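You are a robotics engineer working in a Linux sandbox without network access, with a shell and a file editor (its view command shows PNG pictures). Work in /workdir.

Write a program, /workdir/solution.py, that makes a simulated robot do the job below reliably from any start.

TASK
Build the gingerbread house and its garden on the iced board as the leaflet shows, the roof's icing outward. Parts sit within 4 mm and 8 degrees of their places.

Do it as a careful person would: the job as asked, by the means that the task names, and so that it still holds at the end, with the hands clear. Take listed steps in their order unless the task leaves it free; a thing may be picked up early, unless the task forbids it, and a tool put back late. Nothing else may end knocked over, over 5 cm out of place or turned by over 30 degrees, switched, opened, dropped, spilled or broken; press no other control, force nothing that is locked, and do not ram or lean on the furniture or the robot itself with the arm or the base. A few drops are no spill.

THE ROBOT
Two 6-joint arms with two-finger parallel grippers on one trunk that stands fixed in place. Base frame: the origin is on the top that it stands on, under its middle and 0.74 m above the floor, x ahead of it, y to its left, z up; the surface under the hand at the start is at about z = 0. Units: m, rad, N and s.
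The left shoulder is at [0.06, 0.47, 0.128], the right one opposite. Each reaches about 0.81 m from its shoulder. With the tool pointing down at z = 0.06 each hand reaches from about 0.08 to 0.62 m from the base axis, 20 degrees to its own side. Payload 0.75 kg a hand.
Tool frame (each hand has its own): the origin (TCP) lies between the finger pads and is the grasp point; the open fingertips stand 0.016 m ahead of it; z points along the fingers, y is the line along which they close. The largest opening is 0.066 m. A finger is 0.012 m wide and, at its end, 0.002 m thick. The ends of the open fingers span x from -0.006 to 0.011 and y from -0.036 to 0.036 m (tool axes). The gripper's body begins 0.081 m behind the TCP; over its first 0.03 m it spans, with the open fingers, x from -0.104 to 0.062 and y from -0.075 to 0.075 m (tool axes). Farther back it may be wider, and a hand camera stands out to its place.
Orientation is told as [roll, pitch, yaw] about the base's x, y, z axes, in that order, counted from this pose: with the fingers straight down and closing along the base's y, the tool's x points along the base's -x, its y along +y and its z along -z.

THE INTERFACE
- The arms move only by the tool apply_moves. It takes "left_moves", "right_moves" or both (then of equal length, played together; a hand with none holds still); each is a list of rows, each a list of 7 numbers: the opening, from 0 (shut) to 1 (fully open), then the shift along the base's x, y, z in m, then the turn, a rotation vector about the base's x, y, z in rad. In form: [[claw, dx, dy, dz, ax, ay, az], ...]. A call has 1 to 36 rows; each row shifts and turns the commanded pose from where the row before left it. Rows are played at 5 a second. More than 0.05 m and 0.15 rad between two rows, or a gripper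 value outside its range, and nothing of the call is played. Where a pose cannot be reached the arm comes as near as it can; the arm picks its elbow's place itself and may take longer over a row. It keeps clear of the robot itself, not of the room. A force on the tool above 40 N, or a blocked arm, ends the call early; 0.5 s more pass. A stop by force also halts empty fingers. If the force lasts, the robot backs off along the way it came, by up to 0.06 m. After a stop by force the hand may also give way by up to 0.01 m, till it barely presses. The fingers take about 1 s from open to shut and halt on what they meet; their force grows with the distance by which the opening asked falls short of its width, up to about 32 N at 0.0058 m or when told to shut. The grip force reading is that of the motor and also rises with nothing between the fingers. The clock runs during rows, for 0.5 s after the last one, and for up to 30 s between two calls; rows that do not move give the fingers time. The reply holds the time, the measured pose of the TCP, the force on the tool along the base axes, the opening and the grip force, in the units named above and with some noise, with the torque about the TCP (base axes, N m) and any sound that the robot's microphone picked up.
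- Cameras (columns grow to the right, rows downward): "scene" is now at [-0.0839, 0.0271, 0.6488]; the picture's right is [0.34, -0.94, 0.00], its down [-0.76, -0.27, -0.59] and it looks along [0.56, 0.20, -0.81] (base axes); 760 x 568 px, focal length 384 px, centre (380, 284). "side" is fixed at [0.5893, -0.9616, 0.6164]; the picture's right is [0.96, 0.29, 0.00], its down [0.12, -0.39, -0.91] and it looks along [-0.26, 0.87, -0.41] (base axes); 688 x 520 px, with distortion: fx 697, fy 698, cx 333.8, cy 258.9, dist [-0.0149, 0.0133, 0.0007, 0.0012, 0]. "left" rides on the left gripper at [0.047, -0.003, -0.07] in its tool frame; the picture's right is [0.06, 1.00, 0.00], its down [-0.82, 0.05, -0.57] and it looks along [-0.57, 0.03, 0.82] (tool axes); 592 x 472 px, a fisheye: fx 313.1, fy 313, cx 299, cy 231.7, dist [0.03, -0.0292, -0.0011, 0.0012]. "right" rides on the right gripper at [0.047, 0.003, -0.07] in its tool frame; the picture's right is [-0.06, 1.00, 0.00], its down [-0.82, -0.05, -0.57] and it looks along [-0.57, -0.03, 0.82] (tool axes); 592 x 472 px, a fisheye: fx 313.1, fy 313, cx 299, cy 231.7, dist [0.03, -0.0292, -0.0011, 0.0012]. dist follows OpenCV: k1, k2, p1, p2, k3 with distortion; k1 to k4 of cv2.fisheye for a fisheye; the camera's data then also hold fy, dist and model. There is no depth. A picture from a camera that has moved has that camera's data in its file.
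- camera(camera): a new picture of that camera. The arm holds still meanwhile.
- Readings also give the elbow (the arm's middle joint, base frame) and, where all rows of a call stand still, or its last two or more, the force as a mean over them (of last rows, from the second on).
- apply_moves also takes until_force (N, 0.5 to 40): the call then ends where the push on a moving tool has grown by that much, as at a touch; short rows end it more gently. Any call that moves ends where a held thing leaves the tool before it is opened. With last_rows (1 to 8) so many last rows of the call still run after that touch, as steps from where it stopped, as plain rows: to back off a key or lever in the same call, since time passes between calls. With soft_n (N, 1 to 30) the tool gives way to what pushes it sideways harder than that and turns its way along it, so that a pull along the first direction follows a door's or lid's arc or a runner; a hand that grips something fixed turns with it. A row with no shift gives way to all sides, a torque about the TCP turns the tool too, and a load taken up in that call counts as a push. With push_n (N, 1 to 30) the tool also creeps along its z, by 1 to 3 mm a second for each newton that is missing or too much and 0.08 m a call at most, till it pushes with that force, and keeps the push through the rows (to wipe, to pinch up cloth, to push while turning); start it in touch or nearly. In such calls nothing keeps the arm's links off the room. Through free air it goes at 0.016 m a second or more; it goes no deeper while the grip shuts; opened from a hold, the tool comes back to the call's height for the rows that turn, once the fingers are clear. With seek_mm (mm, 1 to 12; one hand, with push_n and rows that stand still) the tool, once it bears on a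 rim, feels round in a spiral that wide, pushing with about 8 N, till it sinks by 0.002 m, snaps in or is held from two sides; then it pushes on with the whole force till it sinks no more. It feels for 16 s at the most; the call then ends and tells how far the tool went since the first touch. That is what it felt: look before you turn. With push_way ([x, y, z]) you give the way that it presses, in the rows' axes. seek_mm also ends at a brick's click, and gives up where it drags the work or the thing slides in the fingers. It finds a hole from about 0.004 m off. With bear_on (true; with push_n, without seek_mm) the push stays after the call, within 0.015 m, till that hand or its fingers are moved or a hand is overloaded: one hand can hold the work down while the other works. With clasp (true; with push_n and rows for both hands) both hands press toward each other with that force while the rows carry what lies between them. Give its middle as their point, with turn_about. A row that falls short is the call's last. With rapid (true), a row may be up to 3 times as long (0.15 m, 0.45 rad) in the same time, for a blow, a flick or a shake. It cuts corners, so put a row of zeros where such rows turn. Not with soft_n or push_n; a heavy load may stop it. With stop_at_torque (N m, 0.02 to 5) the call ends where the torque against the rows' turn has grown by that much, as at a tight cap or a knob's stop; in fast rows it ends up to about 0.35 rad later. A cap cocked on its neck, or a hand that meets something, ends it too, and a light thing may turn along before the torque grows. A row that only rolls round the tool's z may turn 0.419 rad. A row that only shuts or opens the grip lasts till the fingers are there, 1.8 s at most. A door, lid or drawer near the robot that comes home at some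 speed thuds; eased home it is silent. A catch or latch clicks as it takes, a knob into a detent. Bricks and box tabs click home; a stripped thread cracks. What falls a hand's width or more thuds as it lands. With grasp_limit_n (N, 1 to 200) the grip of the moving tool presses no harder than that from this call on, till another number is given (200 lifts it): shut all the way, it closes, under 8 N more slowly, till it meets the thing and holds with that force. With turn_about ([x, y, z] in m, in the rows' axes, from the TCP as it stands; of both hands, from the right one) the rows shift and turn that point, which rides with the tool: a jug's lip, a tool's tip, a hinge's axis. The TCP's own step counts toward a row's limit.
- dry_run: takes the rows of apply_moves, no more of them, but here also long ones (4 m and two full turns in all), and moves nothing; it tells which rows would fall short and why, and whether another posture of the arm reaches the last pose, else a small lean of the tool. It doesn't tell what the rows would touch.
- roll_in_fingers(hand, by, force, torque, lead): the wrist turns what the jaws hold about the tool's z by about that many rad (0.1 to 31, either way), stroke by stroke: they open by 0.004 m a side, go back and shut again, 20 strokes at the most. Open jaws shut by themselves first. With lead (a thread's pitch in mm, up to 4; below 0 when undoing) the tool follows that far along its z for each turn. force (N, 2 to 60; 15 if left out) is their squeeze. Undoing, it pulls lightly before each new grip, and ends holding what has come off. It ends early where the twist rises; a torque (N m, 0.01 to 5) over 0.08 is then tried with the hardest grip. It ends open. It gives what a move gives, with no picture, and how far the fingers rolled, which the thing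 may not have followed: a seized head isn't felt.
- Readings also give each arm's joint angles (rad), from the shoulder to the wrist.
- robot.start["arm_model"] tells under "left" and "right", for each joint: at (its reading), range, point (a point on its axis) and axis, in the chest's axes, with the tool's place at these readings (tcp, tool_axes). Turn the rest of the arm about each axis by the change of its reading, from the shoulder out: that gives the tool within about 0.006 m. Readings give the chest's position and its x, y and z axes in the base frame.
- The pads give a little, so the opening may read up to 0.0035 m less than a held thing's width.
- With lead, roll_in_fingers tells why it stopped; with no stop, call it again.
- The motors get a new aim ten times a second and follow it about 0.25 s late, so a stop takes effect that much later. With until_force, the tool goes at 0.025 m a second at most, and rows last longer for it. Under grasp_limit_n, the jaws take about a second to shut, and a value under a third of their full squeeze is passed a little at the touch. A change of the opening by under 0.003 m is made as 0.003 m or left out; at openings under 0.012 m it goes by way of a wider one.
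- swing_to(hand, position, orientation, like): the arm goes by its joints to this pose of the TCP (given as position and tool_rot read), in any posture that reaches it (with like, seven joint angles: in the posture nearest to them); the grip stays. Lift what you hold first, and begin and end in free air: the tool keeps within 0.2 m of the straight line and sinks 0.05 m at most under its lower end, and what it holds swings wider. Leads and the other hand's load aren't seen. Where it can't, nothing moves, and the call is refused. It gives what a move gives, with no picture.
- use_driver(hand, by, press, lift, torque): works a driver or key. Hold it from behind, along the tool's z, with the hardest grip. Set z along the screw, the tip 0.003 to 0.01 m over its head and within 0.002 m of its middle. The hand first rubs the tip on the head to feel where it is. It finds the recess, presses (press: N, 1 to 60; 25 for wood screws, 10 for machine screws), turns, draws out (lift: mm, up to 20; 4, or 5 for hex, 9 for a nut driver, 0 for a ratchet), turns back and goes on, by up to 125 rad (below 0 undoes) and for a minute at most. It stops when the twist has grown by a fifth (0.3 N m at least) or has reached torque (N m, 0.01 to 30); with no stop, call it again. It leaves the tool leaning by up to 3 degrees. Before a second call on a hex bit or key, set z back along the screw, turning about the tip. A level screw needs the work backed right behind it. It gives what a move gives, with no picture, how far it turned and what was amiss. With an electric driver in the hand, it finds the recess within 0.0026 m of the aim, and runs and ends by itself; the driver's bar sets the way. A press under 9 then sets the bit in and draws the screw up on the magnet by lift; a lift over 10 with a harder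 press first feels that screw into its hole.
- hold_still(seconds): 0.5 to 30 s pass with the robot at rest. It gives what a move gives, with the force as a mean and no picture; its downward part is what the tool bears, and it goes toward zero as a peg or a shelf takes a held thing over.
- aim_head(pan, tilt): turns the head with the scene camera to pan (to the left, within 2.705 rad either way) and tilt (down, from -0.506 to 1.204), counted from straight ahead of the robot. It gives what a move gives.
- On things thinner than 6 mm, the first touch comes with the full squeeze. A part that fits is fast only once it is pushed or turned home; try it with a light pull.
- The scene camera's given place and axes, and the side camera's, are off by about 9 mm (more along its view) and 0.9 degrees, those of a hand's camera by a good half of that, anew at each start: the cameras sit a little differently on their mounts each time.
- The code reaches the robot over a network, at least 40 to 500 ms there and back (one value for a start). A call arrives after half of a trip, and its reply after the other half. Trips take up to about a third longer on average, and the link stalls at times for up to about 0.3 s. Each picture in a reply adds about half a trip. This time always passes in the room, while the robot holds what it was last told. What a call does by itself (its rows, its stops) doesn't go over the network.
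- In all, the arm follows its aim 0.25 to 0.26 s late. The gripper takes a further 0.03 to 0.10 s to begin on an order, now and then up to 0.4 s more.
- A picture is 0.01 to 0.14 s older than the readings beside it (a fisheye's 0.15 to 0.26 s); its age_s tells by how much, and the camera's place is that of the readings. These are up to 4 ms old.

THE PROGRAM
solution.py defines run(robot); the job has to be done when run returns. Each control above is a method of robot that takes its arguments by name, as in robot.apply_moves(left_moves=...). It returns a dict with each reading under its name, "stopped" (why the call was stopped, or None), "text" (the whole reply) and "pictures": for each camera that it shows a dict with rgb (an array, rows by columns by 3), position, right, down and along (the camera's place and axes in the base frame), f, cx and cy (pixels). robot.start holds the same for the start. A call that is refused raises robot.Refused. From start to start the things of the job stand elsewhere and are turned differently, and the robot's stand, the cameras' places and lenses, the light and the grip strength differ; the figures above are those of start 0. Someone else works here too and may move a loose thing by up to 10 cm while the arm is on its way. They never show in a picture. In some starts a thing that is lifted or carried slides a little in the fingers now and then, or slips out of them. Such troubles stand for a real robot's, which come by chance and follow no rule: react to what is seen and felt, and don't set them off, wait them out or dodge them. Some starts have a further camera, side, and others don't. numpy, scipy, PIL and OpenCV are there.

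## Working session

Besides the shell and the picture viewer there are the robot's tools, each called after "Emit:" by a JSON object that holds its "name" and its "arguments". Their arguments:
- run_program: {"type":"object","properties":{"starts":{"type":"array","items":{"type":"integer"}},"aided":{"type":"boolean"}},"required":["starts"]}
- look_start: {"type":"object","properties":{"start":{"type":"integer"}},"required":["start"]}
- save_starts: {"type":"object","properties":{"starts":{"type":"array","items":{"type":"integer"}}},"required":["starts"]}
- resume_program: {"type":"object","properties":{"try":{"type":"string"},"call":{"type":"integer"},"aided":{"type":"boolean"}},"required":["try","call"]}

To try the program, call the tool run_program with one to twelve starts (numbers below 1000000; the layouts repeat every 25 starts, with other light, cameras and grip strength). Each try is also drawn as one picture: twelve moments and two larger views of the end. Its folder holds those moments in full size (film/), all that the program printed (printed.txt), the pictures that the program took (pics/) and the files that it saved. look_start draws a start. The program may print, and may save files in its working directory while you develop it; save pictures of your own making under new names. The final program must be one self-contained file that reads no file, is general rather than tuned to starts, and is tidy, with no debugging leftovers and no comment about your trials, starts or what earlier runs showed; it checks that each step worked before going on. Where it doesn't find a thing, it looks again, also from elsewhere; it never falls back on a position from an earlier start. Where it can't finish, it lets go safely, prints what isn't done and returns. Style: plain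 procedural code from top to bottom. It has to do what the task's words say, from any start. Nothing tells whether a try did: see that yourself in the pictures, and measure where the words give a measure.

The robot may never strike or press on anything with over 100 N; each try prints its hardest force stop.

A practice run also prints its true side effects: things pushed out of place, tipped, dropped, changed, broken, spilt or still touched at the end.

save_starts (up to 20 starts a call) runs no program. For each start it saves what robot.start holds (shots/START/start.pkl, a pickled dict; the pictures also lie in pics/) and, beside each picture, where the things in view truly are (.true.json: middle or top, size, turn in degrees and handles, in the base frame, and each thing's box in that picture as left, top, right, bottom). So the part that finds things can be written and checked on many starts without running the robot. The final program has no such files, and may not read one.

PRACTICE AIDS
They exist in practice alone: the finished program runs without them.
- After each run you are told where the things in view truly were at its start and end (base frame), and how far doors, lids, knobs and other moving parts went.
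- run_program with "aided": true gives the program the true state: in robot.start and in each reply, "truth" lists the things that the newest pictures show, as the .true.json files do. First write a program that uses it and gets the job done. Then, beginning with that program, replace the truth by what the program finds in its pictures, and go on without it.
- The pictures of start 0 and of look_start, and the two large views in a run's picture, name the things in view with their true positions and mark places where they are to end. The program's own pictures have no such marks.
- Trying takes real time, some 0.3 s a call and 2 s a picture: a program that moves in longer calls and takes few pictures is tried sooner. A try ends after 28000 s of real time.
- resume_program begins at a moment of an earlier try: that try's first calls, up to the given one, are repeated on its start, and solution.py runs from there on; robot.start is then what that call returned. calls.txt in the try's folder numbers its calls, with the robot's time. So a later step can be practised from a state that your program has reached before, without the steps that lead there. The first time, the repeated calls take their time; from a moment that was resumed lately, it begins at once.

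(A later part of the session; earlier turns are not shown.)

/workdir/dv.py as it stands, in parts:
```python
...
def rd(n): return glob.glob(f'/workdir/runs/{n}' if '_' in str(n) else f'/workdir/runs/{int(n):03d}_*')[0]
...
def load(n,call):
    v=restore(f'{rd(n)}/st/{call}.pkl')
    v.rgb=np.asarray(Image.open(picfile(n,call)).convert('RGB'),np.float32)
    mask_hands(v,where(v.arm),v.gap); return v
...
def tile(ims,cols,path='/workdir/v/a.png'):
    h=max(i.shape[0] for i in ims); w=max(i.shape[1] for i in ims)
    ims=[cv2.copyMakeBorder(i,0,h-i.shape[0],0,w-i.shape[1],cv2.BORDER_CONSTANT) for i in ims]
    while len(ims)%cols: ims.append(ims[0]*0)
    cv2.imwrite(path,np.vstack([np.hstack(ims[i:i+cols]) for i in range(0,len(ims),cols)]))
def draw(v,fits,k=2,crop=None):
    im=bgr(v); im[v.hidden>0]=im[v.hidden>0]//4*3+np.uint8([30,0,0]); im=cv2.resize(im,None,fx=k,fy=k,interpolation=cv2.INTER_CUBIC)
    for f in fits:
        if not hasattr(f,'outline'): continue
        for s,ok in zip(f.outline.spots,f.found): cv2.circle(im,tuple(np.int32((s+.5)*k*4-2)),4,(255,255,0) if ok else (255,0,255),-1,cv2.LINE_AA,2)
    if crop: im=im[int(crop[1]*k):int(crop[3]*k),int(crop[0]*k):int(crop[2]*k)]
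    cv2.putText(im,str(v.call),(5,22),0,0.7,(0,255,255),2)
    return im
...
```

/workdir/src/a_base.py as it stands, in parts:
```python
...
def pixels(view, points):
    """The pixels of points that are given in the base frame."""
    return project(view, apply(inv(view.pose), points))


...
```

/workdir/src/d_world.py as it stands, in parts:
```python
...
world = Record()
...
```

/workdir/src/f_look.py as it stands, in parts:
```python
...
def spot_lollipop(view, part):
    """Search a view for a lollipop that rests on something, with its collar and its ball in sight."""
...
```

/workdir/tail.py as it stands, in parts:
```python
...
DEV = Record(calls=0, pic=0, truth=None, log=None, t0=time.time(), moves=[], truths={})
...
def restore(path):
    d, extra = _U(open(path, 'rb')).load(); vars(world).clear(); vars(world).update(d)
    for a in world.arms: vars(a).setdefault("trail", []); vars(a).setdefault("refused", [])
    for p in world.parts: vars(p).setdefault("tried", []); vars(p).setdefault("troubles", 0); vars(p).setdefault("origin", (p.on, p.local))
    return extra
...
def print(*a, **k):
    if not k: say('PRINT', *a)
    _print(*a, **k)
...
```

Emit:
{"name": "run_program", "arguments": {"starts": [5100,5226,5352,5478,5604,5733,5859,5986,6112,6240,6366,6495]}}

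```text
start 5100: the program ran to its end; ended at 1611 s after 643 calls; force stops 0; side effects: none; picture: runs/029_start5100/film.png
truly, at the start (base frame, m): iced house board middle [0.227, 0.148, 0.008], turned 93.0 degrees; gingerbread side wall middle [0.245, 0.432, 0.048], turned -83.0 degrees; gingerbread roof panel middle [0.325, 0.442, 0.05], turned -83.0 degrees; gingerbread door gable middle [0.404, 0.452, 0.07], turned -83.0 degrees; lower tree half middle [0.341, -0.083, 0.042], turned -91.0 degrees; pointed tree half middle [0.386, -0.083, 0.051], turned -91.0 degrees; gingerbread side wall middle [0.285, 0.437, 0.048], turned -83.0 degrees; gingerbread roof panel middle [0.364, 0.447, 0.05], turned -83.0 degrees; gingerbread window gable middle [0.444, 0.458, 0.07], turned -83.0 degrees; lower tree half middle [0.34, -0.167, 0.042], turned -91.0 degrees; pointed tree half middle [0.385, -0.167, 0.051], turned -91.0 degrees; gingerbread man middle [0.296, -0.08, 0.047], turned -91.0 degrees; gingerbread fence middle [0.295, -0.16, 0.034], turned -91.0 degrees; lollipop middle [0.382, 0.071, 0.009], turned 118.0 degrees; lollipop middle [0.494, -0.142, 0.009], turned 35.0 degrees; striped candy stick middle [0.246, -0.124, 0.03], turned -91.0 degrees
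truly, at the end (base frame, m): iced house board middle [0.227, 0.148, 0.008], turned 93.0 degrees; gingerbread side wall middle [0.198, 0.102, 0.048], turned 3.0 degrees; gingerbread roof panel middle [0.198, 0.112, 0.114], turned 3.0 degrees; gingerbread door gable middle [0.238, 0.148, 0.078], turned 93.0 degrees; lower tree half middle [0.214, 0.04, 0.037], turned -87.0 degrees; pointed tree half middle [0.214, 0.041, 0.054], turned 3.0 degrees; gingerbread side wall middle [0.193, 0.189, 0.048], turned -177.0 degrees; gingerbread roof panel middle [0.193, 0.179, 0.115], turned -177.0 degrees; gingerbread window gable middle [0.153, 0.143, 0.078], turned 93.0 degrees; lower tree half middle [0.201, 0.253, 0.037], turned -87.0 degrees; pointed tree half middle [0.201, 0.252, 0.054], turned -177.0 degrees; gingerbread man middle [0.305, 0.093, 0.043], turned 93.0 degrees; gingerbread fence middle [0.299, 0.209, 0.03], turned -87.0 degrees; lollipop middle [0.306, 0.035, 0.043], turned 78.0 degrees; lollipop middle [0.292, 0.274, 0.043], turned -51.0 degrees; striped candy stick middle [0.195, 0.145, 0.149], turned -177.0 degrees
The house and its garden are built.
calls 643 real 1607 cpu 176 sim 1610.5

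start 5226: the program ran to its end; ended at 1710 s after 772 calls; force stops 0; side effects: none; picture: runs/029_start5226/film.png
truly, at the start (base frame, m): iced house board middle [0.327, 0.157, 0.008], turned -88.0 degrees; gingerbread side wall middle [0.238, 0.461, 0.048], turned -101.0 degrees; gingerbread roof panel middle [0.317, 0.446, 0.05], turned -101.0 degrees; gingerbread door gable middle [0.395, 0.431, 0.07], turned -101.0 degrees; lower tree half middle [0.231, -0.088, 0.042], turned -87.0 degrees; pointed tree half middle [0.276, -0.085, 0.051], turned -87.0 degrees; gingerbread side wall middle [0.278, 0.454, 0.048], turned -101.0 degrees; gingerbread roof panel middle [0.356, 0.439, 0.05], turned -101.0 degrees; gingerbread window gable middle [0.435, 0.424, 0.07], turned -101.0 degrees; lower tree half middle [0.235, -0.171, 0.042], turned -87.0 degrees; pointed tree half middle [0.28, -0.169, 0.051], turned -87.0 degrees; gingerbread man middle [0.186, -0.088, 0.047], turned -87.0 degrees; gingerbread fence middle [0.19, -0.168, 0.034], turned -87.0 degrees; lollipop middle [0.452, 0.044, 0.009], turned -146.0 degrees; lollipop middle [0.186, -0.248, 0.009], turned -173.0 degrees; striped candy stick middle [0.138, -0.134, 0.03], turned -87.0 degrees
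truly, at the end (base frame, m): iced house board middle [0.327, 0.157, 0.008], turned -88.0 degrees; gingerbread side wall middle [0.357, 0.2, 0.048], turned 2.0 degrees; gingerbread roof panel middle [0.358, 0.191, 0.114], turned -178.0 degrees; gingerbread door gable middle [0.315, 0.156, 0.078], turned 92.0 degrees; lower tree half middle [0.344, 0.266, 0.037], turned -89.0 degrees; pointed tree half middle [0.343, 0.265, 0.054], turned 1.0 degrees; gingerbread side wall middle [0.36, 0.115, 0.048], turned 2.0 degrees; gingerbread roof panel middle [0.359, 0.124, 0.114], turned 2.0 degrees; gingerbread window gable middle [0.402, 0.159, 0.078], turned 92.0 degrees; lower tree half middle [0.35, 0.051, 0.037], turned 92.0 degrees; pointed tree half middle [0.35, 0.051, 0.054], turned 2.0 degrees; gingerbread man middle [0.251, 0.213, 0.043], turned -88.0 degrees; gingerbread fence middle [0.254, 0.098, 0.03], turned 92.0 degrees; lollipop middle [0.251, 0.271, 0.043], turned 42.0 degrees; lollipop middle [0.259, 0.033, 0.043], turned 32.0 degrees; striped candy stick middle [0.358, 0.158, 0.149], turned -178.0 degrees
The house and its garden are built.
calls 772 real 1799 cpu 200 sim 1709.8

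start 5352: the program ran to its end; ended at 1928 s after 769 calls; force stops 0; side effects: none; picture: runs/029_start5352/film.png
truly, at the start (base frame, m): iced house board middle [0.289, 0.166, 0.008], turned -89.0 degrees; gingerbread side wall middle [0.256, 0.419, 0.048], turned -84.0 degrees; gingerbread roof panel middle [0.335, 0.427, 0.05], turned -84.0 degrees; gingerbread door gable middle [0.415, 0.436, 0.07], turned -84.0 degrees; lower tree half middle [0.319, -0.076, 0.042], turned -90.0 degrees; pointed tree half middle [0.364, -0.076, 0.051], turned -90.0 degrees; gingerbread side wall middle [0.295, 0.423, 0.048], turned -84.0 degrees; gingerbread roof panel middle [0.375, 0.432, 0.05], turned -84.0 degrees; gingerbread window gable middle [0.455, 0.44, 0.07], turned -84.0 degrees; lower tree half middle [0.319, -0.16, 0.042], turned -90.0 degrees; pointed tree half middle [0.364, -0.16, 0.051], turned -90.0 degrees; gingerbread man middle [0.274, -0.074, 0.047], turned -90.0 degrees; gingerbread fence middle [0.274, -0.154, 0.034], turned -90.0 degrees; lollipop middle [0.15, -0.108, 0.009], turned 97.0 degrees; lollipop middle [0.429, -0.025, 0.009], turned -106.0 degrees; striped candy stick middle [0.224, -0.117, 0.03], turned -90.0 degrees
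truly, at the end (base frame, m): iced house board middle [0.29, 0.165, 0.008], turned -89.0 degrees; gingerbread side wall middle [0.321, 0.208, 0.048], turned 1.0 degrees; gingerbread roof panel middle [0.321, 0.199, 0.115], turned -179.0 degrees; gingerbread door gable middle [0.279, 0.165, 0.078], turned -89.0 degrees; lower tree half middle [0.31, 0.272, 0.037], turned -89.0 degrees; pointed tree half middle [0.309, 0.272, 0.054], turned 1.0 degrees; gingerbread side wall middle [0.322, 0.122, 0.048], turned -179.0 degrees; gingerbread roof panel middle [0.322, 0.132, 0.115], turned 1.0 degrees; gingerbread window gable middle [0.365, 0.166, 0.078], turned -90.0 degrees; lower tree half middle [0.311, 0.058, 0.037], turned 91.0 degrees; pointed tree half middle [0.31, 0.058, 0.054], turned 0.0 degrees; gingerbread man middle [0.215, 0.222, 0.043], turned -89.0 degrees; gingerbread fence middle [0.216, 0.107, 0.03], turned 90.0 degrees; lollipop middle [0.217, 0.28, 0.043], turned -24.0 degrees; lollipop middle [0.219, 0.043, 0.043], turned -65.0 degrees; striped candy stick middle [0.321, 0.166, 0.149], turned -179.0 degrees
yellow lollipop: it is out of reach
yellow lollipop: the fingers didn't get around it
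yellow lollipop: it is out of reach
The house and its garden are built.
calls 769 real 1894 cpu 211 sim 1928.1

start 5478: the program ran to its end; ended at 1473 s after 658 calls; force stops 0; side effects: none; picture: runs/029_start5478/film.png
truly, at the start (base frame, m): iced house board middle [0.333, 0.166, 0.008], turned -89.0 degrees; gingerbread side wall middle [0.265, 0.458, 0.048], turned -97.0 degrees; gingerbread roof panel middle [0.344, 0.448, 0.05], turned -97.0 degrees; gingerbread door gable middle [0.424, 0.439, 0.07], turned -97.0 degrees; lower tree half middle [0.34, -0.103, 0.042], turned -86.0 degrees; pointed tree half middle [0.385, -0.1, 0.051], turned -86.0 degrees; gingerbread side wall middle [0.304, 0.453, 0.048], turned -97.0 degrees; gingerbread roof panel middle [0.384, 0.444, 0.05], turned -97.0 degrees; gingerbread window gable middle [0.463, 0.434, 0.07], turned -97.0 degrees; lower tree half middle [0.346, -0.187, 0.042], turned -86.0 degrees; pointed tree half middle [0.391, -0.184, 0.051], turned -86.0 degrees; gingerbread man middle [0.295, -0.105, 0.047], turned -86.0 degrees; gingerbread fence middle [0.301, -0.184, 0.034], turned -86.0 degrees; lollipop middle [0.179, 0.163, 0.009], turned -114.0 degrees; lollipop middle [0.4, 0.002, 0.009], turned -43.0 degrees; striped candy stick middle [0.248, -0.152, 0.03], turned -86.0 degrees
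truly, at the end (base frame, m): iced house board middle [0.333, 0.166, 0.008], turned -89.0 degrees; gingerbread side wall middle [0.364, 0.209, 0.048], turned -179.0 degrees; gingerbread roof panel middle [0.363, 0.199, 0.114], turned -179.0 degrees; gingerbread door gable middle [0.322, 0.165, 0.078], turned 91.0 degrees; lower tree half middle [0.351, 0.274, 0.037], turned -89.0 degrees; pointed tree half middle [0.351, 0.273, 0.054], turned 180.0 degrees; gingerbread side wall middle [0.365, 0.123, 0.048], turned 1.0 degrees; gingerbread roof panel middle [0.365, 0.133, 0.114], turned 1.0 degrees; gingerbread window gable middle [0.407, 0.167, 0.078], turned 91.0 degrees; lower tree half middle [0.354, 0.06, 0.037], turned -89.0 degrees; pointed tree half middle [0.355, 0.059, 0.054], turned 1.0 degrees; gingerbread man middle [0.257, 0.222, 0.043], turned -90.0 degrees; gingerbread fence middle [0.259, 0.107, 0.03], turned 91.0 degrees; lollipop middle [0.259, 0.281, 0.043], turned 111.0 degrees; lollipop middle [0.263, 0.042, 0.043], turned -134.0 degrees; striped candy stick middle [0.365, 0.166, 0.149], turned 1.0 degrees
pointed tree half: it isn't where it was
gingerbread man: it isn't where it was
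The house and its garden are built.
calls 658 real 1598 cpu 197 sim 1473.2

start 5604: the program ran to its end; ended at 1926 s after 791 calls; force stops 0; side effects: none; picture: runs/029_start5604/film.png
truly, at the start (base frame, m): iced house board middle [0.261, 0.147, 0.008], turned -19.0 degrees; gingerbread side wall middle [0.198, 0.409, 0.048], turned -78.0 degrees; gingerbread roof panel middle [0.276, 0.425, 0.05], turned -78.0 degrees; gingerbread door gable middle [0.354, 0.442, 0.07], turned -78.0 degrees; lower tree half middle [0.317, -0.087, 0.042], turned -95.0 degrees; pointed tree half middle [0.362, -0.091, 0.051], turned -95.0 degrees; gingerbread side wall middle [0.237, 0.417, 0.048], turned -78.0 degrees; gingerbread roof panel middle [0.315, 0.434, 0.05], turned -78.0 degrees; gingerbread window gable middle [0.393, 0.45, 0.07], turned -78.0 degrees; lower tree half middle [0.31, -0.171, 0.042], turned -95.0 degrees; pointed tree half middle [0.354, -0.175, 0.051], turned -95.0 degrees; gingerbread man middle [0.272, -0.082, 0.047], turned -95.0 degrees; gingerbread fence middle [0.265, -0.161, 0.034], turned -95.0 degrees; lollipop middle [0.466, 0.206, 0.009], turned -36.0 degrees; lollipop middle [0.465, 0.122, 0.009], turned -116.0 degrees; striped candy stick middle [0.218, -0.121, 0.03], turned -95.0 degrees
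truly, at the end (base frame, m): iced house board middle [0.261, 0.147, 0.008], turned -19.0 degrees; gingerbread side wall middle [0.231, 0.19, 0.048], turned -109.0 degrees; gingerbread roof panel middle [0.239, 0.187, 0.114], turned -109.0 degrees; gingerbread door gable middle [0.257, 0.135, 0.078], turned 161.0 degrees; lower tree half middle [0.167, 0.199, 0.037], turned -19.0 degrees; pointed tree half middle [0.166, 0.199, 0.054], turned 71.0 degrees; gingerbread side wall middle [0.312, 0.163, 0.048], turned 71.0 degrees; gingerbread roof panel middle [0.303, 0.167, 0.114], turned 71.0 degrees; gingerbread window gable middle [0.285, 0.218, 0.078], turned 161.0 degrees; lower tree half middle [0.368, 0.13, 0.037], turned 162.0 degrees; pointed tree half middle [0.368, 0.13, 0.054], turned -108.0 degrees; gingerbread man middle [0.182, 0.094, 0.043], turned -18.0 degrees; gingerbread fence middle [0.293, 0.057, 0.03], turned 162.0 degrees; lollipop middle [0.129, 0.116, 0.043], turned -23.0 degrees; lollipop middle [0.354, 0.039, 0.043], turned 93.0 degrees; striped candy stick middle [0.271, 0.176, 0.149], turned 71.0 degrees
The house and its garden are built.
calls 791 real 1937 cpu 219 sim 1925.8

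start 5733: the program ran to its end; ended at 1907 s after 755 calls; force stops 0; side effects: none; picture: runs/029_start5733/film.png
truly, at the start (base frame, m): iced house board middle [0.345, 0.188, 0.008], turned -92.0 degrees; gingerbread side wall middle [0.233, 0.514, 0.048], turned -112.0 degrees; gingerbread roof panel middle [0.307, 0.483, 0.05], turned -112.0 degrees; gingerbread door gable middle [0.381, 0.453, 0.07], turned -112.0 degrees; lower tree half middle [0.311, -0.031, 0.042], turned -90.0 degrees; pointed tree half middle [0.356, -0.031, 0.051], turned -90.0 degrees; gingerbread side wall middle [0.27, 0.499, 0.048], turned -112.0 degrees; gingerbread roof panel middle [0.344, 0.468, 0.05], turned -112.0 degrees; gingerbread window gable middle [0.418, 0.438, 0.07], turned -112.0 degrees; lower tree half middle [0.311, -0.115, 0.042], turned -90.0 degrees; pointed tree half middle [0.356, -0.115, 0.051], turned -90.0 degrees; gingerbread man middle [0.266, -0.03, 0.047], turned -90.0 degrees; gingerbread fence middle [0.266, -0.11, 0.034], turned -90.0 degrees; lollipop middle [0.486, -0.119, 0.009], turned -10.0 degrees; lollipop middle [0.138, -0.027, 0.009], turned -18.0 degrees; striped candy stick middle [0.216, -0.074, 0.03], turned -90.0 degrees
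truly, at the end (base frame, m): iced house board middle [0.345, 0.188, 0.008], turned -92.0 degrees; gingerbread side wall middle [0.378, 0.23, 0.048], turned -1.0 degrees; gingerbread roof panel middle [0.378, 0.219, 0.114], turned 179.0 degrees; gingerbread door gable middle [0.333, 0.187, 0.078], turned -92.0 degrees; lower tree half middle [0.369, 0.295, 0.037], turned -92.0 degrees; pointed tree half middle [0.369, 0.296, 0.054], turned 178.0 degrees; gingerbread side wall middle [0.376, 0.144, 0.048], turned 178.0 degrees; gingerbread roof panel middle [0.376, 0.153, 0.114], turned -1.0 degrees; gingerbread window gable middle [0.42, 0.186, 0.078], turned 88.0 degrees; lower tree half middle [0.362, 0.081, 0.037], turned -92.0 degrees; pointed tree half middle [0.362, 0.08, 0.054], turned -2.0 degrees; gingerbread man middle [0.271, 0.249, 0.043], turned -92.0 degrees; gingerbread fence middle [0.269, 0.131, 0.03], turned 88.0 degrees; lollipop middle [0.277, 0.306, 0.043], turned -118.0 degrees; lollipop middle [0.27, 0.068, 0.043], turned -165.0 degrees; striped candy stick middle [0.376, 0.186, 0.149], turned 179.0 degrees
fence: it isn't where it was
The house and its garden are built.
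calls 755 real 1844 cpu 194 sim 1906.5

start 5859: the program ran to its end; ended at 1647 s after 787 calls; force stops 0; side effects: none; picture: runs/029_start5859/film.png
truly, at the start (base frame, m): iced house board middle [0.33, 0.137, 0.008], turned -90.0 degrees; gingerbread side wall middle [0.234, 0.452, 0.048], turned -114.0 degrees; gingerbread roof panel middle [0.307, 0.42, 0.05], turned -114.0 degrees; gingerbread door gable middle [0.38, 0.387, 0.07], turned -114.0 degrees; lower tree half middle [0.33, -0.063, 0.042], turned -90.0 degrees; pointed tree half middle [0.375, -0.063, 0.051], turned -90.0 degrees; gingerbread side wall middle [0.27, 0.436, 0.048], turned -114.0 degrees; gingerbread roof panel middle [0.343, 0.404, 0.05], turned -114.0 degrees; gingerbread window gable middle [0.417, 0.371, 0.07], turned -114.0 degrees; lower tree half middle [0.33, -0.147, 0.042], turned -90.0 degrees; pointed tree half middle [0.375, -0.147, 0.051], turned -92.0 degrees; gingerbread man middle [0.285, -0.061, 0.047], turned -90.0 degrees; gingerbread fence middle [0.285, -0.141, 0.034], turned -90.0 degrees; lollipop middle [0.185, 0.057, 0.009], turned 170.0 degrees; lollipop middle [0.386, -0.199, 0.02], turned 178.0 degrees; striped candy stick middle [0.235, -0.105, 0.03], turned -90.0 degrees
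truly, at the end (base frame, m): iced house board middle [0.331, 0.136, 0.008], turned -91.0 degrees; gingerbread side wall middle [0.364, 0.178, 0.048], turned 180.0 degrees; gingerbread roof panel middle [0.364, 0.17, 0.114], turned 180.0 degrees; gingerbread door gable middle [0.32, 0.137, 0.078], turned -90.0 degrees; lower tree half middle [0.352, 0.242, 0.037], turned -91.0 degrees; pointed tree half middle [0.351, 0.243, 0.054], turned 179.0 degrees; gingerbread side wall middle [0.363, 0.093, 0.048], turned 180.0 degrees; gingerbread roof panel middle [0.361, 0.103, 0.115], turned 0.0 degrees; gingerbread window gable middle [0.406, 0.136, 0.078], turned 90.0 degrees; lower tree half middle [0.35, 0.029, 0.037], turned 88.0 degrees; pointed tree half middle [0.35, 0.03, 0.054], turned -2.0 degrees; gingerbread man middle [0.257, 0.194, 0.043], turned -91.0 degrees; gingerbread fence middle [0.255, 0.079, 0.03], turned 89.0 degrees; lollipop middle [0.26, 0.252, 0.043], turned 33.0 degrees; lollipop middle [0.39, -0.2, 0.02], turned 176.0 degrees; striped candy stick middle [0.363, 0.136, 0.149], turned 180.0 degrees
yellow lollipop: it can't be found
yellow lollipop: it can't be found
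yellow lollipop: it can't be found
pointed tree half: the fingers didn't get around it
Not done: door gable, yellow lollipop
calls 787 real 1721 cpu 187 sim 1646.9

start 5986: the program ran to its end; ended at 1329 s after 578 calls; force stops 0; side effects: none; picture: runs/029_start5986/film.png
truly, at the start (base frame, m): iced house board middle [0.3, 0.208, 0.008], turned 5.0 degrees; gingerbread side wall middle [0.197, 0.474, 0.048], turned -75.0 degrees; gingerbread roof panel middle [0.274, 0.495, 0.05], turned -75.0 degrees; gingerbread door gable middle [0.352, 0.515, 0.07], turned -75.0 degrees; lower tree half middle [0.237, -0.047, 0.042], turned -84.0 degrees; pointed tree half middle [0.282, -0.042, 0.051], turned -84.0 degrees; gingerbread side wall middle [0.236, 0.484, 0.048], turned -75.0 degrees; gingerbread roof panel middle [0.313, 0.505, 0.05], turned -75.0 degrees; gingerbread window gable middle [0.39, 0.525, 0.07], turned -75.0 degrees; lower tree half middle [0.246, -0.13, 0.042], turned -84.0 degrees; pointed tree half middle [0.29, -0.126, 0.051], turned -84.0 degrees; gingerbread man middle [0.192, -0.049, 0.047], turned -84.0 degrees; gingerbread fence middle [0.2, -0.129, 0.034], turned -84.0 degrees; lollipop middle [0.455, -0.196, 0.009], turned -142.0 degrees; lollipop middle [0.402, -0.173, 0.009], turned -97.0 degrees; striped candy stick middle [0.147, -0.098, 0.03], turned -84.0 degrees
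truly, at the end (base frame, m): iced house board middle [0.3, 0.208, 0.008], turned 5.0 degrees; gingerbread side wall middle [0.255, 0.235, 0.048], turned -85.0 degrees; gingerbread roof panel middle [0.264, 0.237, 0.114], turned -85.0 degrees; gingerbread door gable middle [0.301, 0.196, 0.078], turned -175.0 degrees; lower tree half middle [0.192, 0.218, 0.037], turned 6.0 degrees; pointed tree half middle [0.191, 0.217, 0.054], turned -85.0 degrees; gingerbread side wall middle [0.34, 0.243, 0.048], turned -85.0 degrees; gingerbread roof panel middle [0.33, 0.243, 0.114], turned 95.0 degrees; gingerbread window gable middle [0.294, 0.281, 0.078], turned -175.0 degrees; lower tree half middle [0.405, 0.237, 0.037], turned -174.0 degrees; pointed tree half middle [0.404, 0.238, 0.054], turned 96.0 degrees; gingerbread man middle [0.248, 0.127, 0.043], turned 5.0 degrees; gingerbread fence middle [0.365, 0.138, 0.03], turned -175.0 degrees; lollipop middle [0.192, 0.125, 0.043], turned 93.0 degrees; lollipop middle [0.428, 0.148, 0.043], turned 176.0 degrees; striped candy stick middle [0.297, 0.239, 0.149], turned 95.0 degrees
The house and its garden are built.
calls 578 real 1447 cpu 156 sim 1328.4

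start 6112: the program ran to its end; ended at 1778 s after 802 calls; force stops 0; side effects: none; picture: runs/029_start6112/film.png
truly, at the start (base frame, m): iced house board middle [0.255, 0.132, 0.008], turned -7.0 degrees; gingerbread side wall middle [0.251, 0.435, 0.048], turned -111.0 degrees; gingerbread roof panel middle [0.325, 0.406, 0.05], turned -111.0 degrees; gingerbread door gable middle [0.4, 0.377, 0.07], turned -111.0 degrees; lower tree half middle [0.308, -0.108, 0.042], turned -65.0 degrees; pointed tree half middle [0.349, -0.089, 0.051], turned -65.0 degrees; gingerbread side wall middle [0.288, 0.42, 0.048], turned -111.0 degrees; gingerbread roof panel middle [0.362, 0.391, 0.05], turned -111.0 degrees; gingerbread window gable middle [0.437, 0.362, 0.07], turned -111.0 degrees; lower tree half middle [0.344, -0.184, 0.042], turned -65.0 degrees; pointed tree half middle [0.385, -0.165, 0.051], turned -65.0 degrees; gingerbread man middle [0.267, -0.125, 0.047], turned -65.0 degrees; gingerbread fence middle [0.3, -0.197, 0.034], turned -65.0 degrees; lollipop middle [0.406, 0.117, 0.009], turned 177.0 degrees; lollipop middle [0.477, 0.047, 0.009], turned 27.0 degrees; striped candy stick middle [0.24, -0.186, 0.03], turned -65.0 degrees
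truly, at the end (base frame, m): iced house board middle [0.255, 0.132, 0.008], turned -7.0 degrees; gingerbread side wall middle [0.216, 0.168, 0.048], turned -97.0 degrees; gingerbread roof panel middle [0.225, 0.168, 0.114], turned -97.0 degrees; gingerbread door gable middle [0.252, 0.12, 0.078], turned 173.0 degrees; lower tree half middle [0.151, 0.165, 0.037], turned -7.0 degrees; pointed tree half middle [0.152, 0.166, 0.054], turned 83.0 degrees; gingerbread side wall middle [0.301, 0.158, 0.048], turned 83.0 degrees; gingerbread roof panel middle [0.291, 0.161, 0.115], turned 83.0 degrees; gingerbread window gable middle [0.263, 0.206, 0.078], turned -7.0 degrees; lower tree half middle [0.363, 0.138, 0.037], turned 173.0 degrees; pointed tree half middle [0.363, 0.139, 0.054], turned 83.0 degrees; gingerbread man middle [0.189, 0.065, 0.043], turned -8.0 degrees; gingerbread fence middle [0.303, 0.051, 0.03], turned -7.0 degrees; lollipop middle [0.13, 0.075, 0.043], turned 162.0 degrees; lollipop middle [0.367, 0.044, 0.043], turned 104.0 degrees; striped candy stick middle [0.258, 0.163, 0.149], turned -97.0 degrees
The house and its garden are built.
calls 802 real 1870 cpu 212 sim 1778.2

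start 6240: the program ran to its end; ended at 1299 s after 641 calls; force stops 0; side effects: none; picture: runs/029_start6240/film.png
truly, at the start (base frame, m): iced house board middle [0.338, 0.135, 0.008], turned -89.0 degrees; gingerbread side wall middle [0.221, 0.408, 0.048], turned -95.0 degrees; gingerbread roof panel middle [0.3, 0.402, 0.05], turned -95.0 degrees; gingerbread door gable middle [0.38, 0.395, 0.07], turned -95.0 degrees; lower tree half middle [0.322, -0.082, 0.042], turned -93.0 degrees; pointed tree half middle [0.367, -0.085, 0.051], turned -93.0 degrees; gingerbread side wall middle [0.26, 0.405, 0.048], turned -95.0 degrees; gingerbread roof panel middle [0.34, 0.399, 0.05], turned -95.0 degrees; gingerbread window gable middle [0.42, 0.392, 0.07], turned -95.0 degrees; lower tree half middle [0.318, -0.166, 0.042], turned -93.0 degrees; pointed tree half middle [0.363, -0.168, 0.051], turned -93.0 degrees; gingerbread man middle [0.278, -0.078, 0.047], turned -93.0 degrees; gingerbread fence middle [0.274, -0.158, 0.034], turned -93.0 degrees; lollipop middle [0.169, -0.025, 0.009], turned 9.0 degrees; lollipop middle [0.393, -0.251, 0.009], turned -72.0 degrees; striped candy stick middle [0.226, -0.12, 0.03], turned -93.0 degrees
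truly, at the end (base frame, m): iced house board middle [0.338, 0.135, 0.008], turned -89.0 degrees; gingerbread side wall middle [0.37, 0.178, 0.048], turned 1.0 degrees; gingerbread roof panel middle [0.37, 0.168, 0.114], turned -179.0 degrees; gingerbread door gable middle [0.327, 0.134, 0.078], turned -89.0 degrees; lower tree half middle [0.357, 0.241, 0.037], turned -90.0 degrees; pointed tree half middle [0.358, 0.242, 0.054], turned -180.0 degrees; gingerbread side wall middle [0.371, 0.092, 0.048], turned -179.0 degrees; gingerbread roof panel middle [0.37, 0.102, 0.114], turned 1.0 degrees; gingerbread window gable middle [0.413, 0.136, 0.078], turned 90.0 degrees; lower tree half middle [0.36, 0.028, 0.037], turned 90.0 degrees; pointed tree half middle [0.36, 0.028, 0.054], turned 0.0 degrees; gingerbread man middle [0.262, 0.191, 0.043], turned -89.0 degrees; gingerbread fence middle [0.264, 0.075, 0.03], turned 91.0 degrees; lollipop middle [0.265, 0.25, 0.043], turned 101.0 degrees; lollipop middle [0.268, 0.012, 0.043], turned -115.0 degrees; striped candy stick middle [0.37, 0.135, 0.149], turned -179.0 degrees
The house and its garden are built.
calls 641 real 1488 cpu 176 sim 1299.2

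start 6366: the program ran to its end; ended at 1587 s after 660 calls; force stops 0; side effects: none; picture: runs/029_start6366/film.png
truly, at the start (base frame, m): iced house board middle [0.292, 0.243, 0.008], turned -86.0 degrees; gingerbread side wall middle [0.266, 0.527, 0.048], turned -84.0 degrees; gingerbread roof panel middle [0.346, 0.534, 0.05], turned -84.0 degrees; gingerbread door gable middle [0.426, 0.542, 0.07], turned -84.0 degrees; lower tree half middle [0.259, 0.002, 0.042], turned -72.0 degrees; pointed tree half middle [0.302, 0.016, 0.051], turned -72.0 degrees; gingerbread side wall middle [0.306, 0.53, 0.048], turned -84.0 degrees; gingerbread roof panel middle [0.386, 0.538, 0.05], turned -84.0 degrees; gingerbread window gable middle [0.465, 0.546, 0.07], turned -84.0 degrees; lower tree half middle [0.286, -0.078, 0.042], turned -72.0 degrees; pointed tree half middle [0.328, -0.064, 0.051], turned -72.0 degrees; gingerbread man middle [0.216, -0.01, 0.047], turned -72.0 degrees; gingerbread fence middle [0.241, -0.086, 0.034], turned -72.0 degrees; lollipop middle [0.455, 0.123, 0.009], turned 149.0 degrees; lollipop middle [0.467, -0.11, 0.009], turned 4.0 degrees; striped candy stick middle [0.182, -0.068, 0.03], turned -72.0 degrees
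truly, at the end (base frame, m): iced house board middle [0.292, 0.243, 0.008], turned -86.0 degrees; gingerbread side wall middle [0.321, 0.288, 0.048], turned -176.0 degrees; gingerbread roof panel middle [0.321, 0.279, 0.114], turned -176.0 degrees; gingerbread door gable middle [0.28, 0.243, 0.078], turned 94.0 degrees; lower tree half middle [0.304, 0.352, 0.037], turned 94.0 degrees; pointed tree half middle [0.305, 0.351, 0.054], turned 4.0 degrees; gingerbread side wall middle [0.327, 0.203, 0.048], turned -176.0 degrees; gingerbread roof panel middle [0.325, 0.212, 0.114], turned 4.0 degrees; gingerbread window gable middle [0.368, 0.249, 0.078], turned -86.0 degrees; lower tree half middle [0.32, 0.137, 0.037], turned 94.0 degrees; pointed tree half middle [0.32, 0.136, 0.054], turned -176.0 degrees; gingerbread man middle [0.214, 0.295, 0.043], turned -87.0 degrees; gingerbread fence middle [0.221, 0.179, 0.03], turned 94.0 degrees; lollipop middle [0.213, 0.353, 0.043], turned -131.0 degrees; lollipop middle [0.228, 0.116, 0.043], turned -43.0 degrees; striped candy stick middle [0.324, 0.246, 0.149], turned -176.0 degrees
lower tree half: the fingers didn't get around it
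red lollipop: the fingers missed it
The house and its garden are built.
calls 660 real 1645 cpu 183 sim 1587.2

start 6495: the program ran to its end; ended at 1893 s after 785 calls; force stops 0; side effects: none; picture: runs/029_start6495/film.png
truly, at the start (base frame, m): iced house board middle [0.249, 0.161, 0.008], turned 170.0 degrees; gingerbread side wall middle [0.21, 0.424, 0.048], turned -87.0 degrees; gingerbread roof panel middle [0.29, 0.428, 0.05], turned -87.0 degrees; gingerbread door gable middle [0.37, 0.433, 0.07], turned -87.0 degrees; lower tree half middle [0.287, -0.09, 0.042], turned -78.0 degrees; pointed tree half middle [0.331, -0.081, 0.051], turned -78.0 degrees; gingerbread side wall middle [0.25, 0.426, 0.048], turned -87.0 degrees; gingerbread roof panel middle [0.33, 0.431, 0.05], turned -87.0 degrees; gingerbread window gable middle [0.41, 0.435, 0.07], turned -87.0 degrees; lower tree half middle [0.305, -0.172, 0.042], turned -78.0 degrees; pointed tree half middle [0.349, -0.163, 0.051], turned -78.0 degrees; gingerbread man middle [0.243, -0.097, 0.047], turned -78.0 degrees; gingerbread fence middle [0.259, -0.176, 0.034], turned -78.0 degrees; lollipop middle [0.465, 0.088, 0.009], turned 98.0 degrees; lollipop middle [0.267, 0.029, 0.009], turned 93.0 degrees; striped candy stick middle [0.203, -0.151, 0.03], turned -78.0 degrees
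truly, at the end (base frame, m): iced house board middle [0.25, 0.161, 0.008], turned 170.0 degrees; gingerbread side wall middle [0.287, 0.123, 0.048], turned 81.0 degrees; gingerbread roof panel middle [0.277, 0.124, 0.114], turned 80.0 degrees; gingerbread door gable middle [0.251, 0.171, 0.078], turned 171.0 degrees; lower tree half middle [0.351, 0.123, 0.037], turned 171.0 degrees; pointed tree half middle [0.352, 0.122, 0.054], turned 81.0 degrees; gingerbread side wall middle [0.202, 0.136, 0.048], turned 81.0 degrees; gingerbread roof panel middle [0.211, 0.134, 0.114], turned -100.0 degrees; gingerbread window gable middle [0.237, 0.088, 0.078], turned 170.0 degrees; lower tree half middle [0.14, 0.159, 0.037], turned -9.0 degrees; pointed tree half middle [0.141, 0.158, 0.054], turned 81.0 degrees; gingerbread man middle [0.319, 0.225, 0.043], turned 171.0 degrees; gingerbread fence middle [0.205, 0.243, 0.03], turned -10.0 degrees; lollipop middle [0.375, 0.213, 0.043], turned -133.0 degrees; lollipop middle [0.141, 0.252, 0.043], turned -28.0 degrees; striped candy stick middle [0.244, 0.127, 0.149], turned -100.0 degrees
lower tree half: the fingers didn't get around it
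The house and its garden are built.
calls 785 real 1889 cpu 202 sim 1892.9
```

```bash
cd /workdir; python3 - <<'EOF'
import pickle
T=pickle.load(open('truth.pkl','rb'))
print([(x['centre'],x['yaw'],x.get('tilt')) for x in T[9] if x['name']=='lollipop'])
EOF
grep -E "spot|find_again|PRINT|RESULT door|INSPECT" runs/029_start5859/log.txt | cut -c1-150 | head -40; for r in 5478 5733; do grep -B8 -A6 "isn't where" runs/029_start$r/log.txt | grep -v -E "glide|travel" | cut -c1-150; done; ls runs/029_start5859/st | sort -n | head -60 | grep png | tr '\n' ' '
```

```text
[([0.185, 0.057, 0.009], 170.0, 86), ([0.386, -0.199, 0.02], 178.0, 61)]
[41]   spot 10 yellow lollipop False 32/0.55 [ 300.    0. -966.]
[41]   spot 33 red lollipop True 62/0.86 [184.5  58.8   8.8]
[58]   spot 58 yellow lollipop False 46/0.64 [ 300.    0. -966.]
[68] === CK 68 find_again yellow lollipop on None t 270
[74]   spot 74 yellow lollipop False 42/0.65 [ 300.    0. -966.]
[94] PRINT yellow lollipop: it can't be found
[94] === CK 94 find_again yellow lollipop on None t 315
[100]   spot 100 yellow lollipop False 25/0.35 [ 300.    0. -966.]
[110]   spot 110 yellow lollipop False 37/0.51 [ 300.    0. -966.]
[120] PRINT yellow lollipop: it can't be found
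[120] === CK 120 find_again yellow lollipop on None t 359
[126]   spot 126 yellow lollipop False 27/0.36 [ 300.    0. -966.]
[136]   spot 136 yellow lollipop False 43/0.60 [ 300.    0. -966.]
[146] PRINT yellow lollipop: it can't be found
[259] RESULT door gable  [-0.9  0.   0.4] 0.5 true 
[620] PRINT pointed tree half: the fingers didn't get around it
[766] === INSPECT
[773] RESULT door gable  [-1.1  0.2  0.3] 0.4 true 
[773] === INSPECT
[785] RESULT door gable  [-3.1  1.7 -3.4] 3.4 true 
[787] PRINT Not done: door gable, yellow lollipop
[787] PRINT calls 787 real 1721 cpu 187 sim 1646.9
[405]   sight 405r tray ok 176/0.58s2 176/0.58s2 176/0.58s2 178/0.59s2 [ 0.6 -1.   0.  -0.1 -0.  -0.1] 
[405]   sight 405r pointed tree half NO 12/0.16s-1 12/0.16s-1 12/0.16s-1 13/0.18s-1 eye-1,-5,22
[407]   sight 407r tray ok 260/0.70s2 261/0.70s2 261/0.70s2 260/0.70s2 [ 0.6 -0.8 -0.4 -0.1 -0.  -0. ] 
[407]   sight 407r pointed tree half NO 17/0.21s-1 17/0.21s-1 17/0.21s-1 18/0.23s-1 eye3,-10,28
[409]   sight 409r tray NO 173/0.50s-1 173/0.50s-1 173/0.50s-1 174/0.50s-1 
[409]   sight 409r pointed tree half NO 22/0.23s-1 20/0.21s-1 20/0.21s-1 20/0.21s-1 eye4,-11,19
[409] PRINT pointed tree half: it isn't where it was
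[409] === CK 409 find_again pointed tree half on tray t 1050
[410]   sight 410r tray ok 163/0.63s1 163/0.63s1 167/0.65s1 172/0.67s1 [ 0.8 -0.1 -0.1 -0.  -0.  -0. ] 
[410]   sight 410r pointed tree half NO 20/0.20s-1 20/0.20s-1 20/0.20s-1 20/0.20s-1 eye4,-11,19
[412]   sight 412r tray ok 181/0.85s1 [ 0.4 -0.3  0.2 -0.1 -0.  -0. ] 
[412]   sight 412r pointed tree half NO 7/0.10s-1 8/0.11s-1 7/0.10s-1 6/0.09s-1 eye4,-3,19
--
[461]   sight 461l tray ok 287/0.74s2 [-0.8 -0.7 -0.8 -0.1  0.1 -0. ] 
[461]   sight 461l gingerbread man NO 16/0.28s-1 17/0.30s-1 16/0.28s-1 17/0.30s-1 eye-21,11,34
[463]   sight 463l tray ok 272/0.73s1 [-0.2 -0.6 -0.2 -0.  -0.  -0. ] 
[463]   sight 463l gingerbread man NO 11/0.17s-1 9/0.15s-1 10/0.16s-1 11/0.17s-1 eye-25,15,30
[465]   sight 465l tray ok 262/0.71s1 262/0.71s1 262/0.71s1 262/0.71s1 [-0.7 -0.6 -1.1 -0.   0.1 -0.1] 
[465]   sight 465l gingerbread man NO 12/0.18s-1 12/0.18s-1 13/0.19s-1 13/0.19s-1 eye-30,15,24
[465] PRINT gingerbread man: it isn't where it was
[465] === CK 465 find_again gingerbread man on tray t 1182
[467]   sight 467r tray ok 211/0.81s1 [ 0.8  0.1  0.2  0.1 -0.1 -0. ] 
[467]   sight 467r gingerbread man NO 15/0.23s-1 14/0.22s-1 15/0.23s-1 16/0.24s-1 eye0,6,19
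[469]   sight 469r tray ok 255/0.81s0 [ 0.3  0.7  0.3  0.1 -0.  -0.1] 
[600]   sight 600l board ok 184/0.99s1 [-0.3 -0.1  0.1 -0.1  0.  -0. ] 
[600]   sight 600l fence ok 61/0.92s9 [ 0.  -0.4  0.1 -0.9 -0.2 -0.1] eye6,9,15
[600] === CK 600 take fence left grip [  22.8    0.    29.8   -0.  -165.    -0. ] cost 1.3 t 1540
[601]   sight 601l board ok 185/0.99s0 [ 0. -0. -0. -0. -0. -0.] 
[601]   sight 601l fence ok 62/0.94s6 [ 0.   0.3  0.   0.5 -0.   0.1] eye-6,-9,15
[604]   sight 604l board NO 32/0.53s-1 33/0.55s-1 33/0.55s-1 34/0.57s-1 
[604]   sight 604l fence NO 34/0.47s-1 eye1,0,14
[604] PRINT fence: it isn't where it was
[604] === CK 604 find_again fence on board t 1549
[606]   sight 606l board ok 182/0.97s1 [-0.5 -0.4  0.1 -0.1  0.   0. ] 
[606]   sight 606l fence ok 59/0.86s5 [ 0.   0.  -0.1  0.3 -0.  -0.2] eye1,-9,13
[607]   sight 607l board ok 182/0.94s0 [ 0. -0. -0. -0. -0. -0.] 
[607]   sight 607l fence ok 58/0.84s2 [ 0.   0.1 -0.   0.2 -0.  -0.1] eye1,-9,13
6.png 8.png 10.png 13.png 15.png 17.png 20.png 22.png 25.png 29.png 31.png 33.png 36.png 38.png 40.png 44.png 46.png 48.png 50.png 52.png 54.png 56.png 58.png 60.png 62.png 64.png 66.png 68.png 70.png 72.png 
```

```bash
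cd /workdir && cat > t7.py <<'EOF'
from dv import *
ims=[]
P=np.array([0.386,-0.199,0.02])
for c in (10,33,58,74,100,110,126,136):
    v=load('029_start5859',c); part=world.parts[13]; DEV.fits=[]
    if c<41: restore(rd('029_start5859')+'/st/%d.pkl'%c)
    spot_lollipop(v,part); m=pixels(v,P); m=np.clip(m,60,(532,412))
    ims.append(draw(v,DEV.fits,3.5,(m[0]-60,m[1]-60,m[0]+60,m[1]+60)))
tile(ims,4)
EOF
python3 t7.py; grep -l "start9\b" /dev/null; ls runs | grep -E "start(9|34)$"
```

```text
[0]   spot 10 yellow lollipop False 46/0.69 [ 300.    0. -966.]
[0]   spot 58 yellow lollipop False 45/0.62 [ 300.    0. -966.]
[0]   spot 74 yellow lollipop False 41/0.62 [ 300.    0. -966.]
[0]   spot 100 yellow lollipop False 35/0.47 [ 300.    0. -966.]
[0]   spot 110 yellow lollipop False 38/0.53 [ 300.    0. -966.]
[0]   spot 126 yellow lollipop False 29/0.39 [ 300.    0. -966.]
[0]   spot 136 yellow lollipop False 43/0.60 [ 300.    0. -966.]
016_start34
026_start9
```

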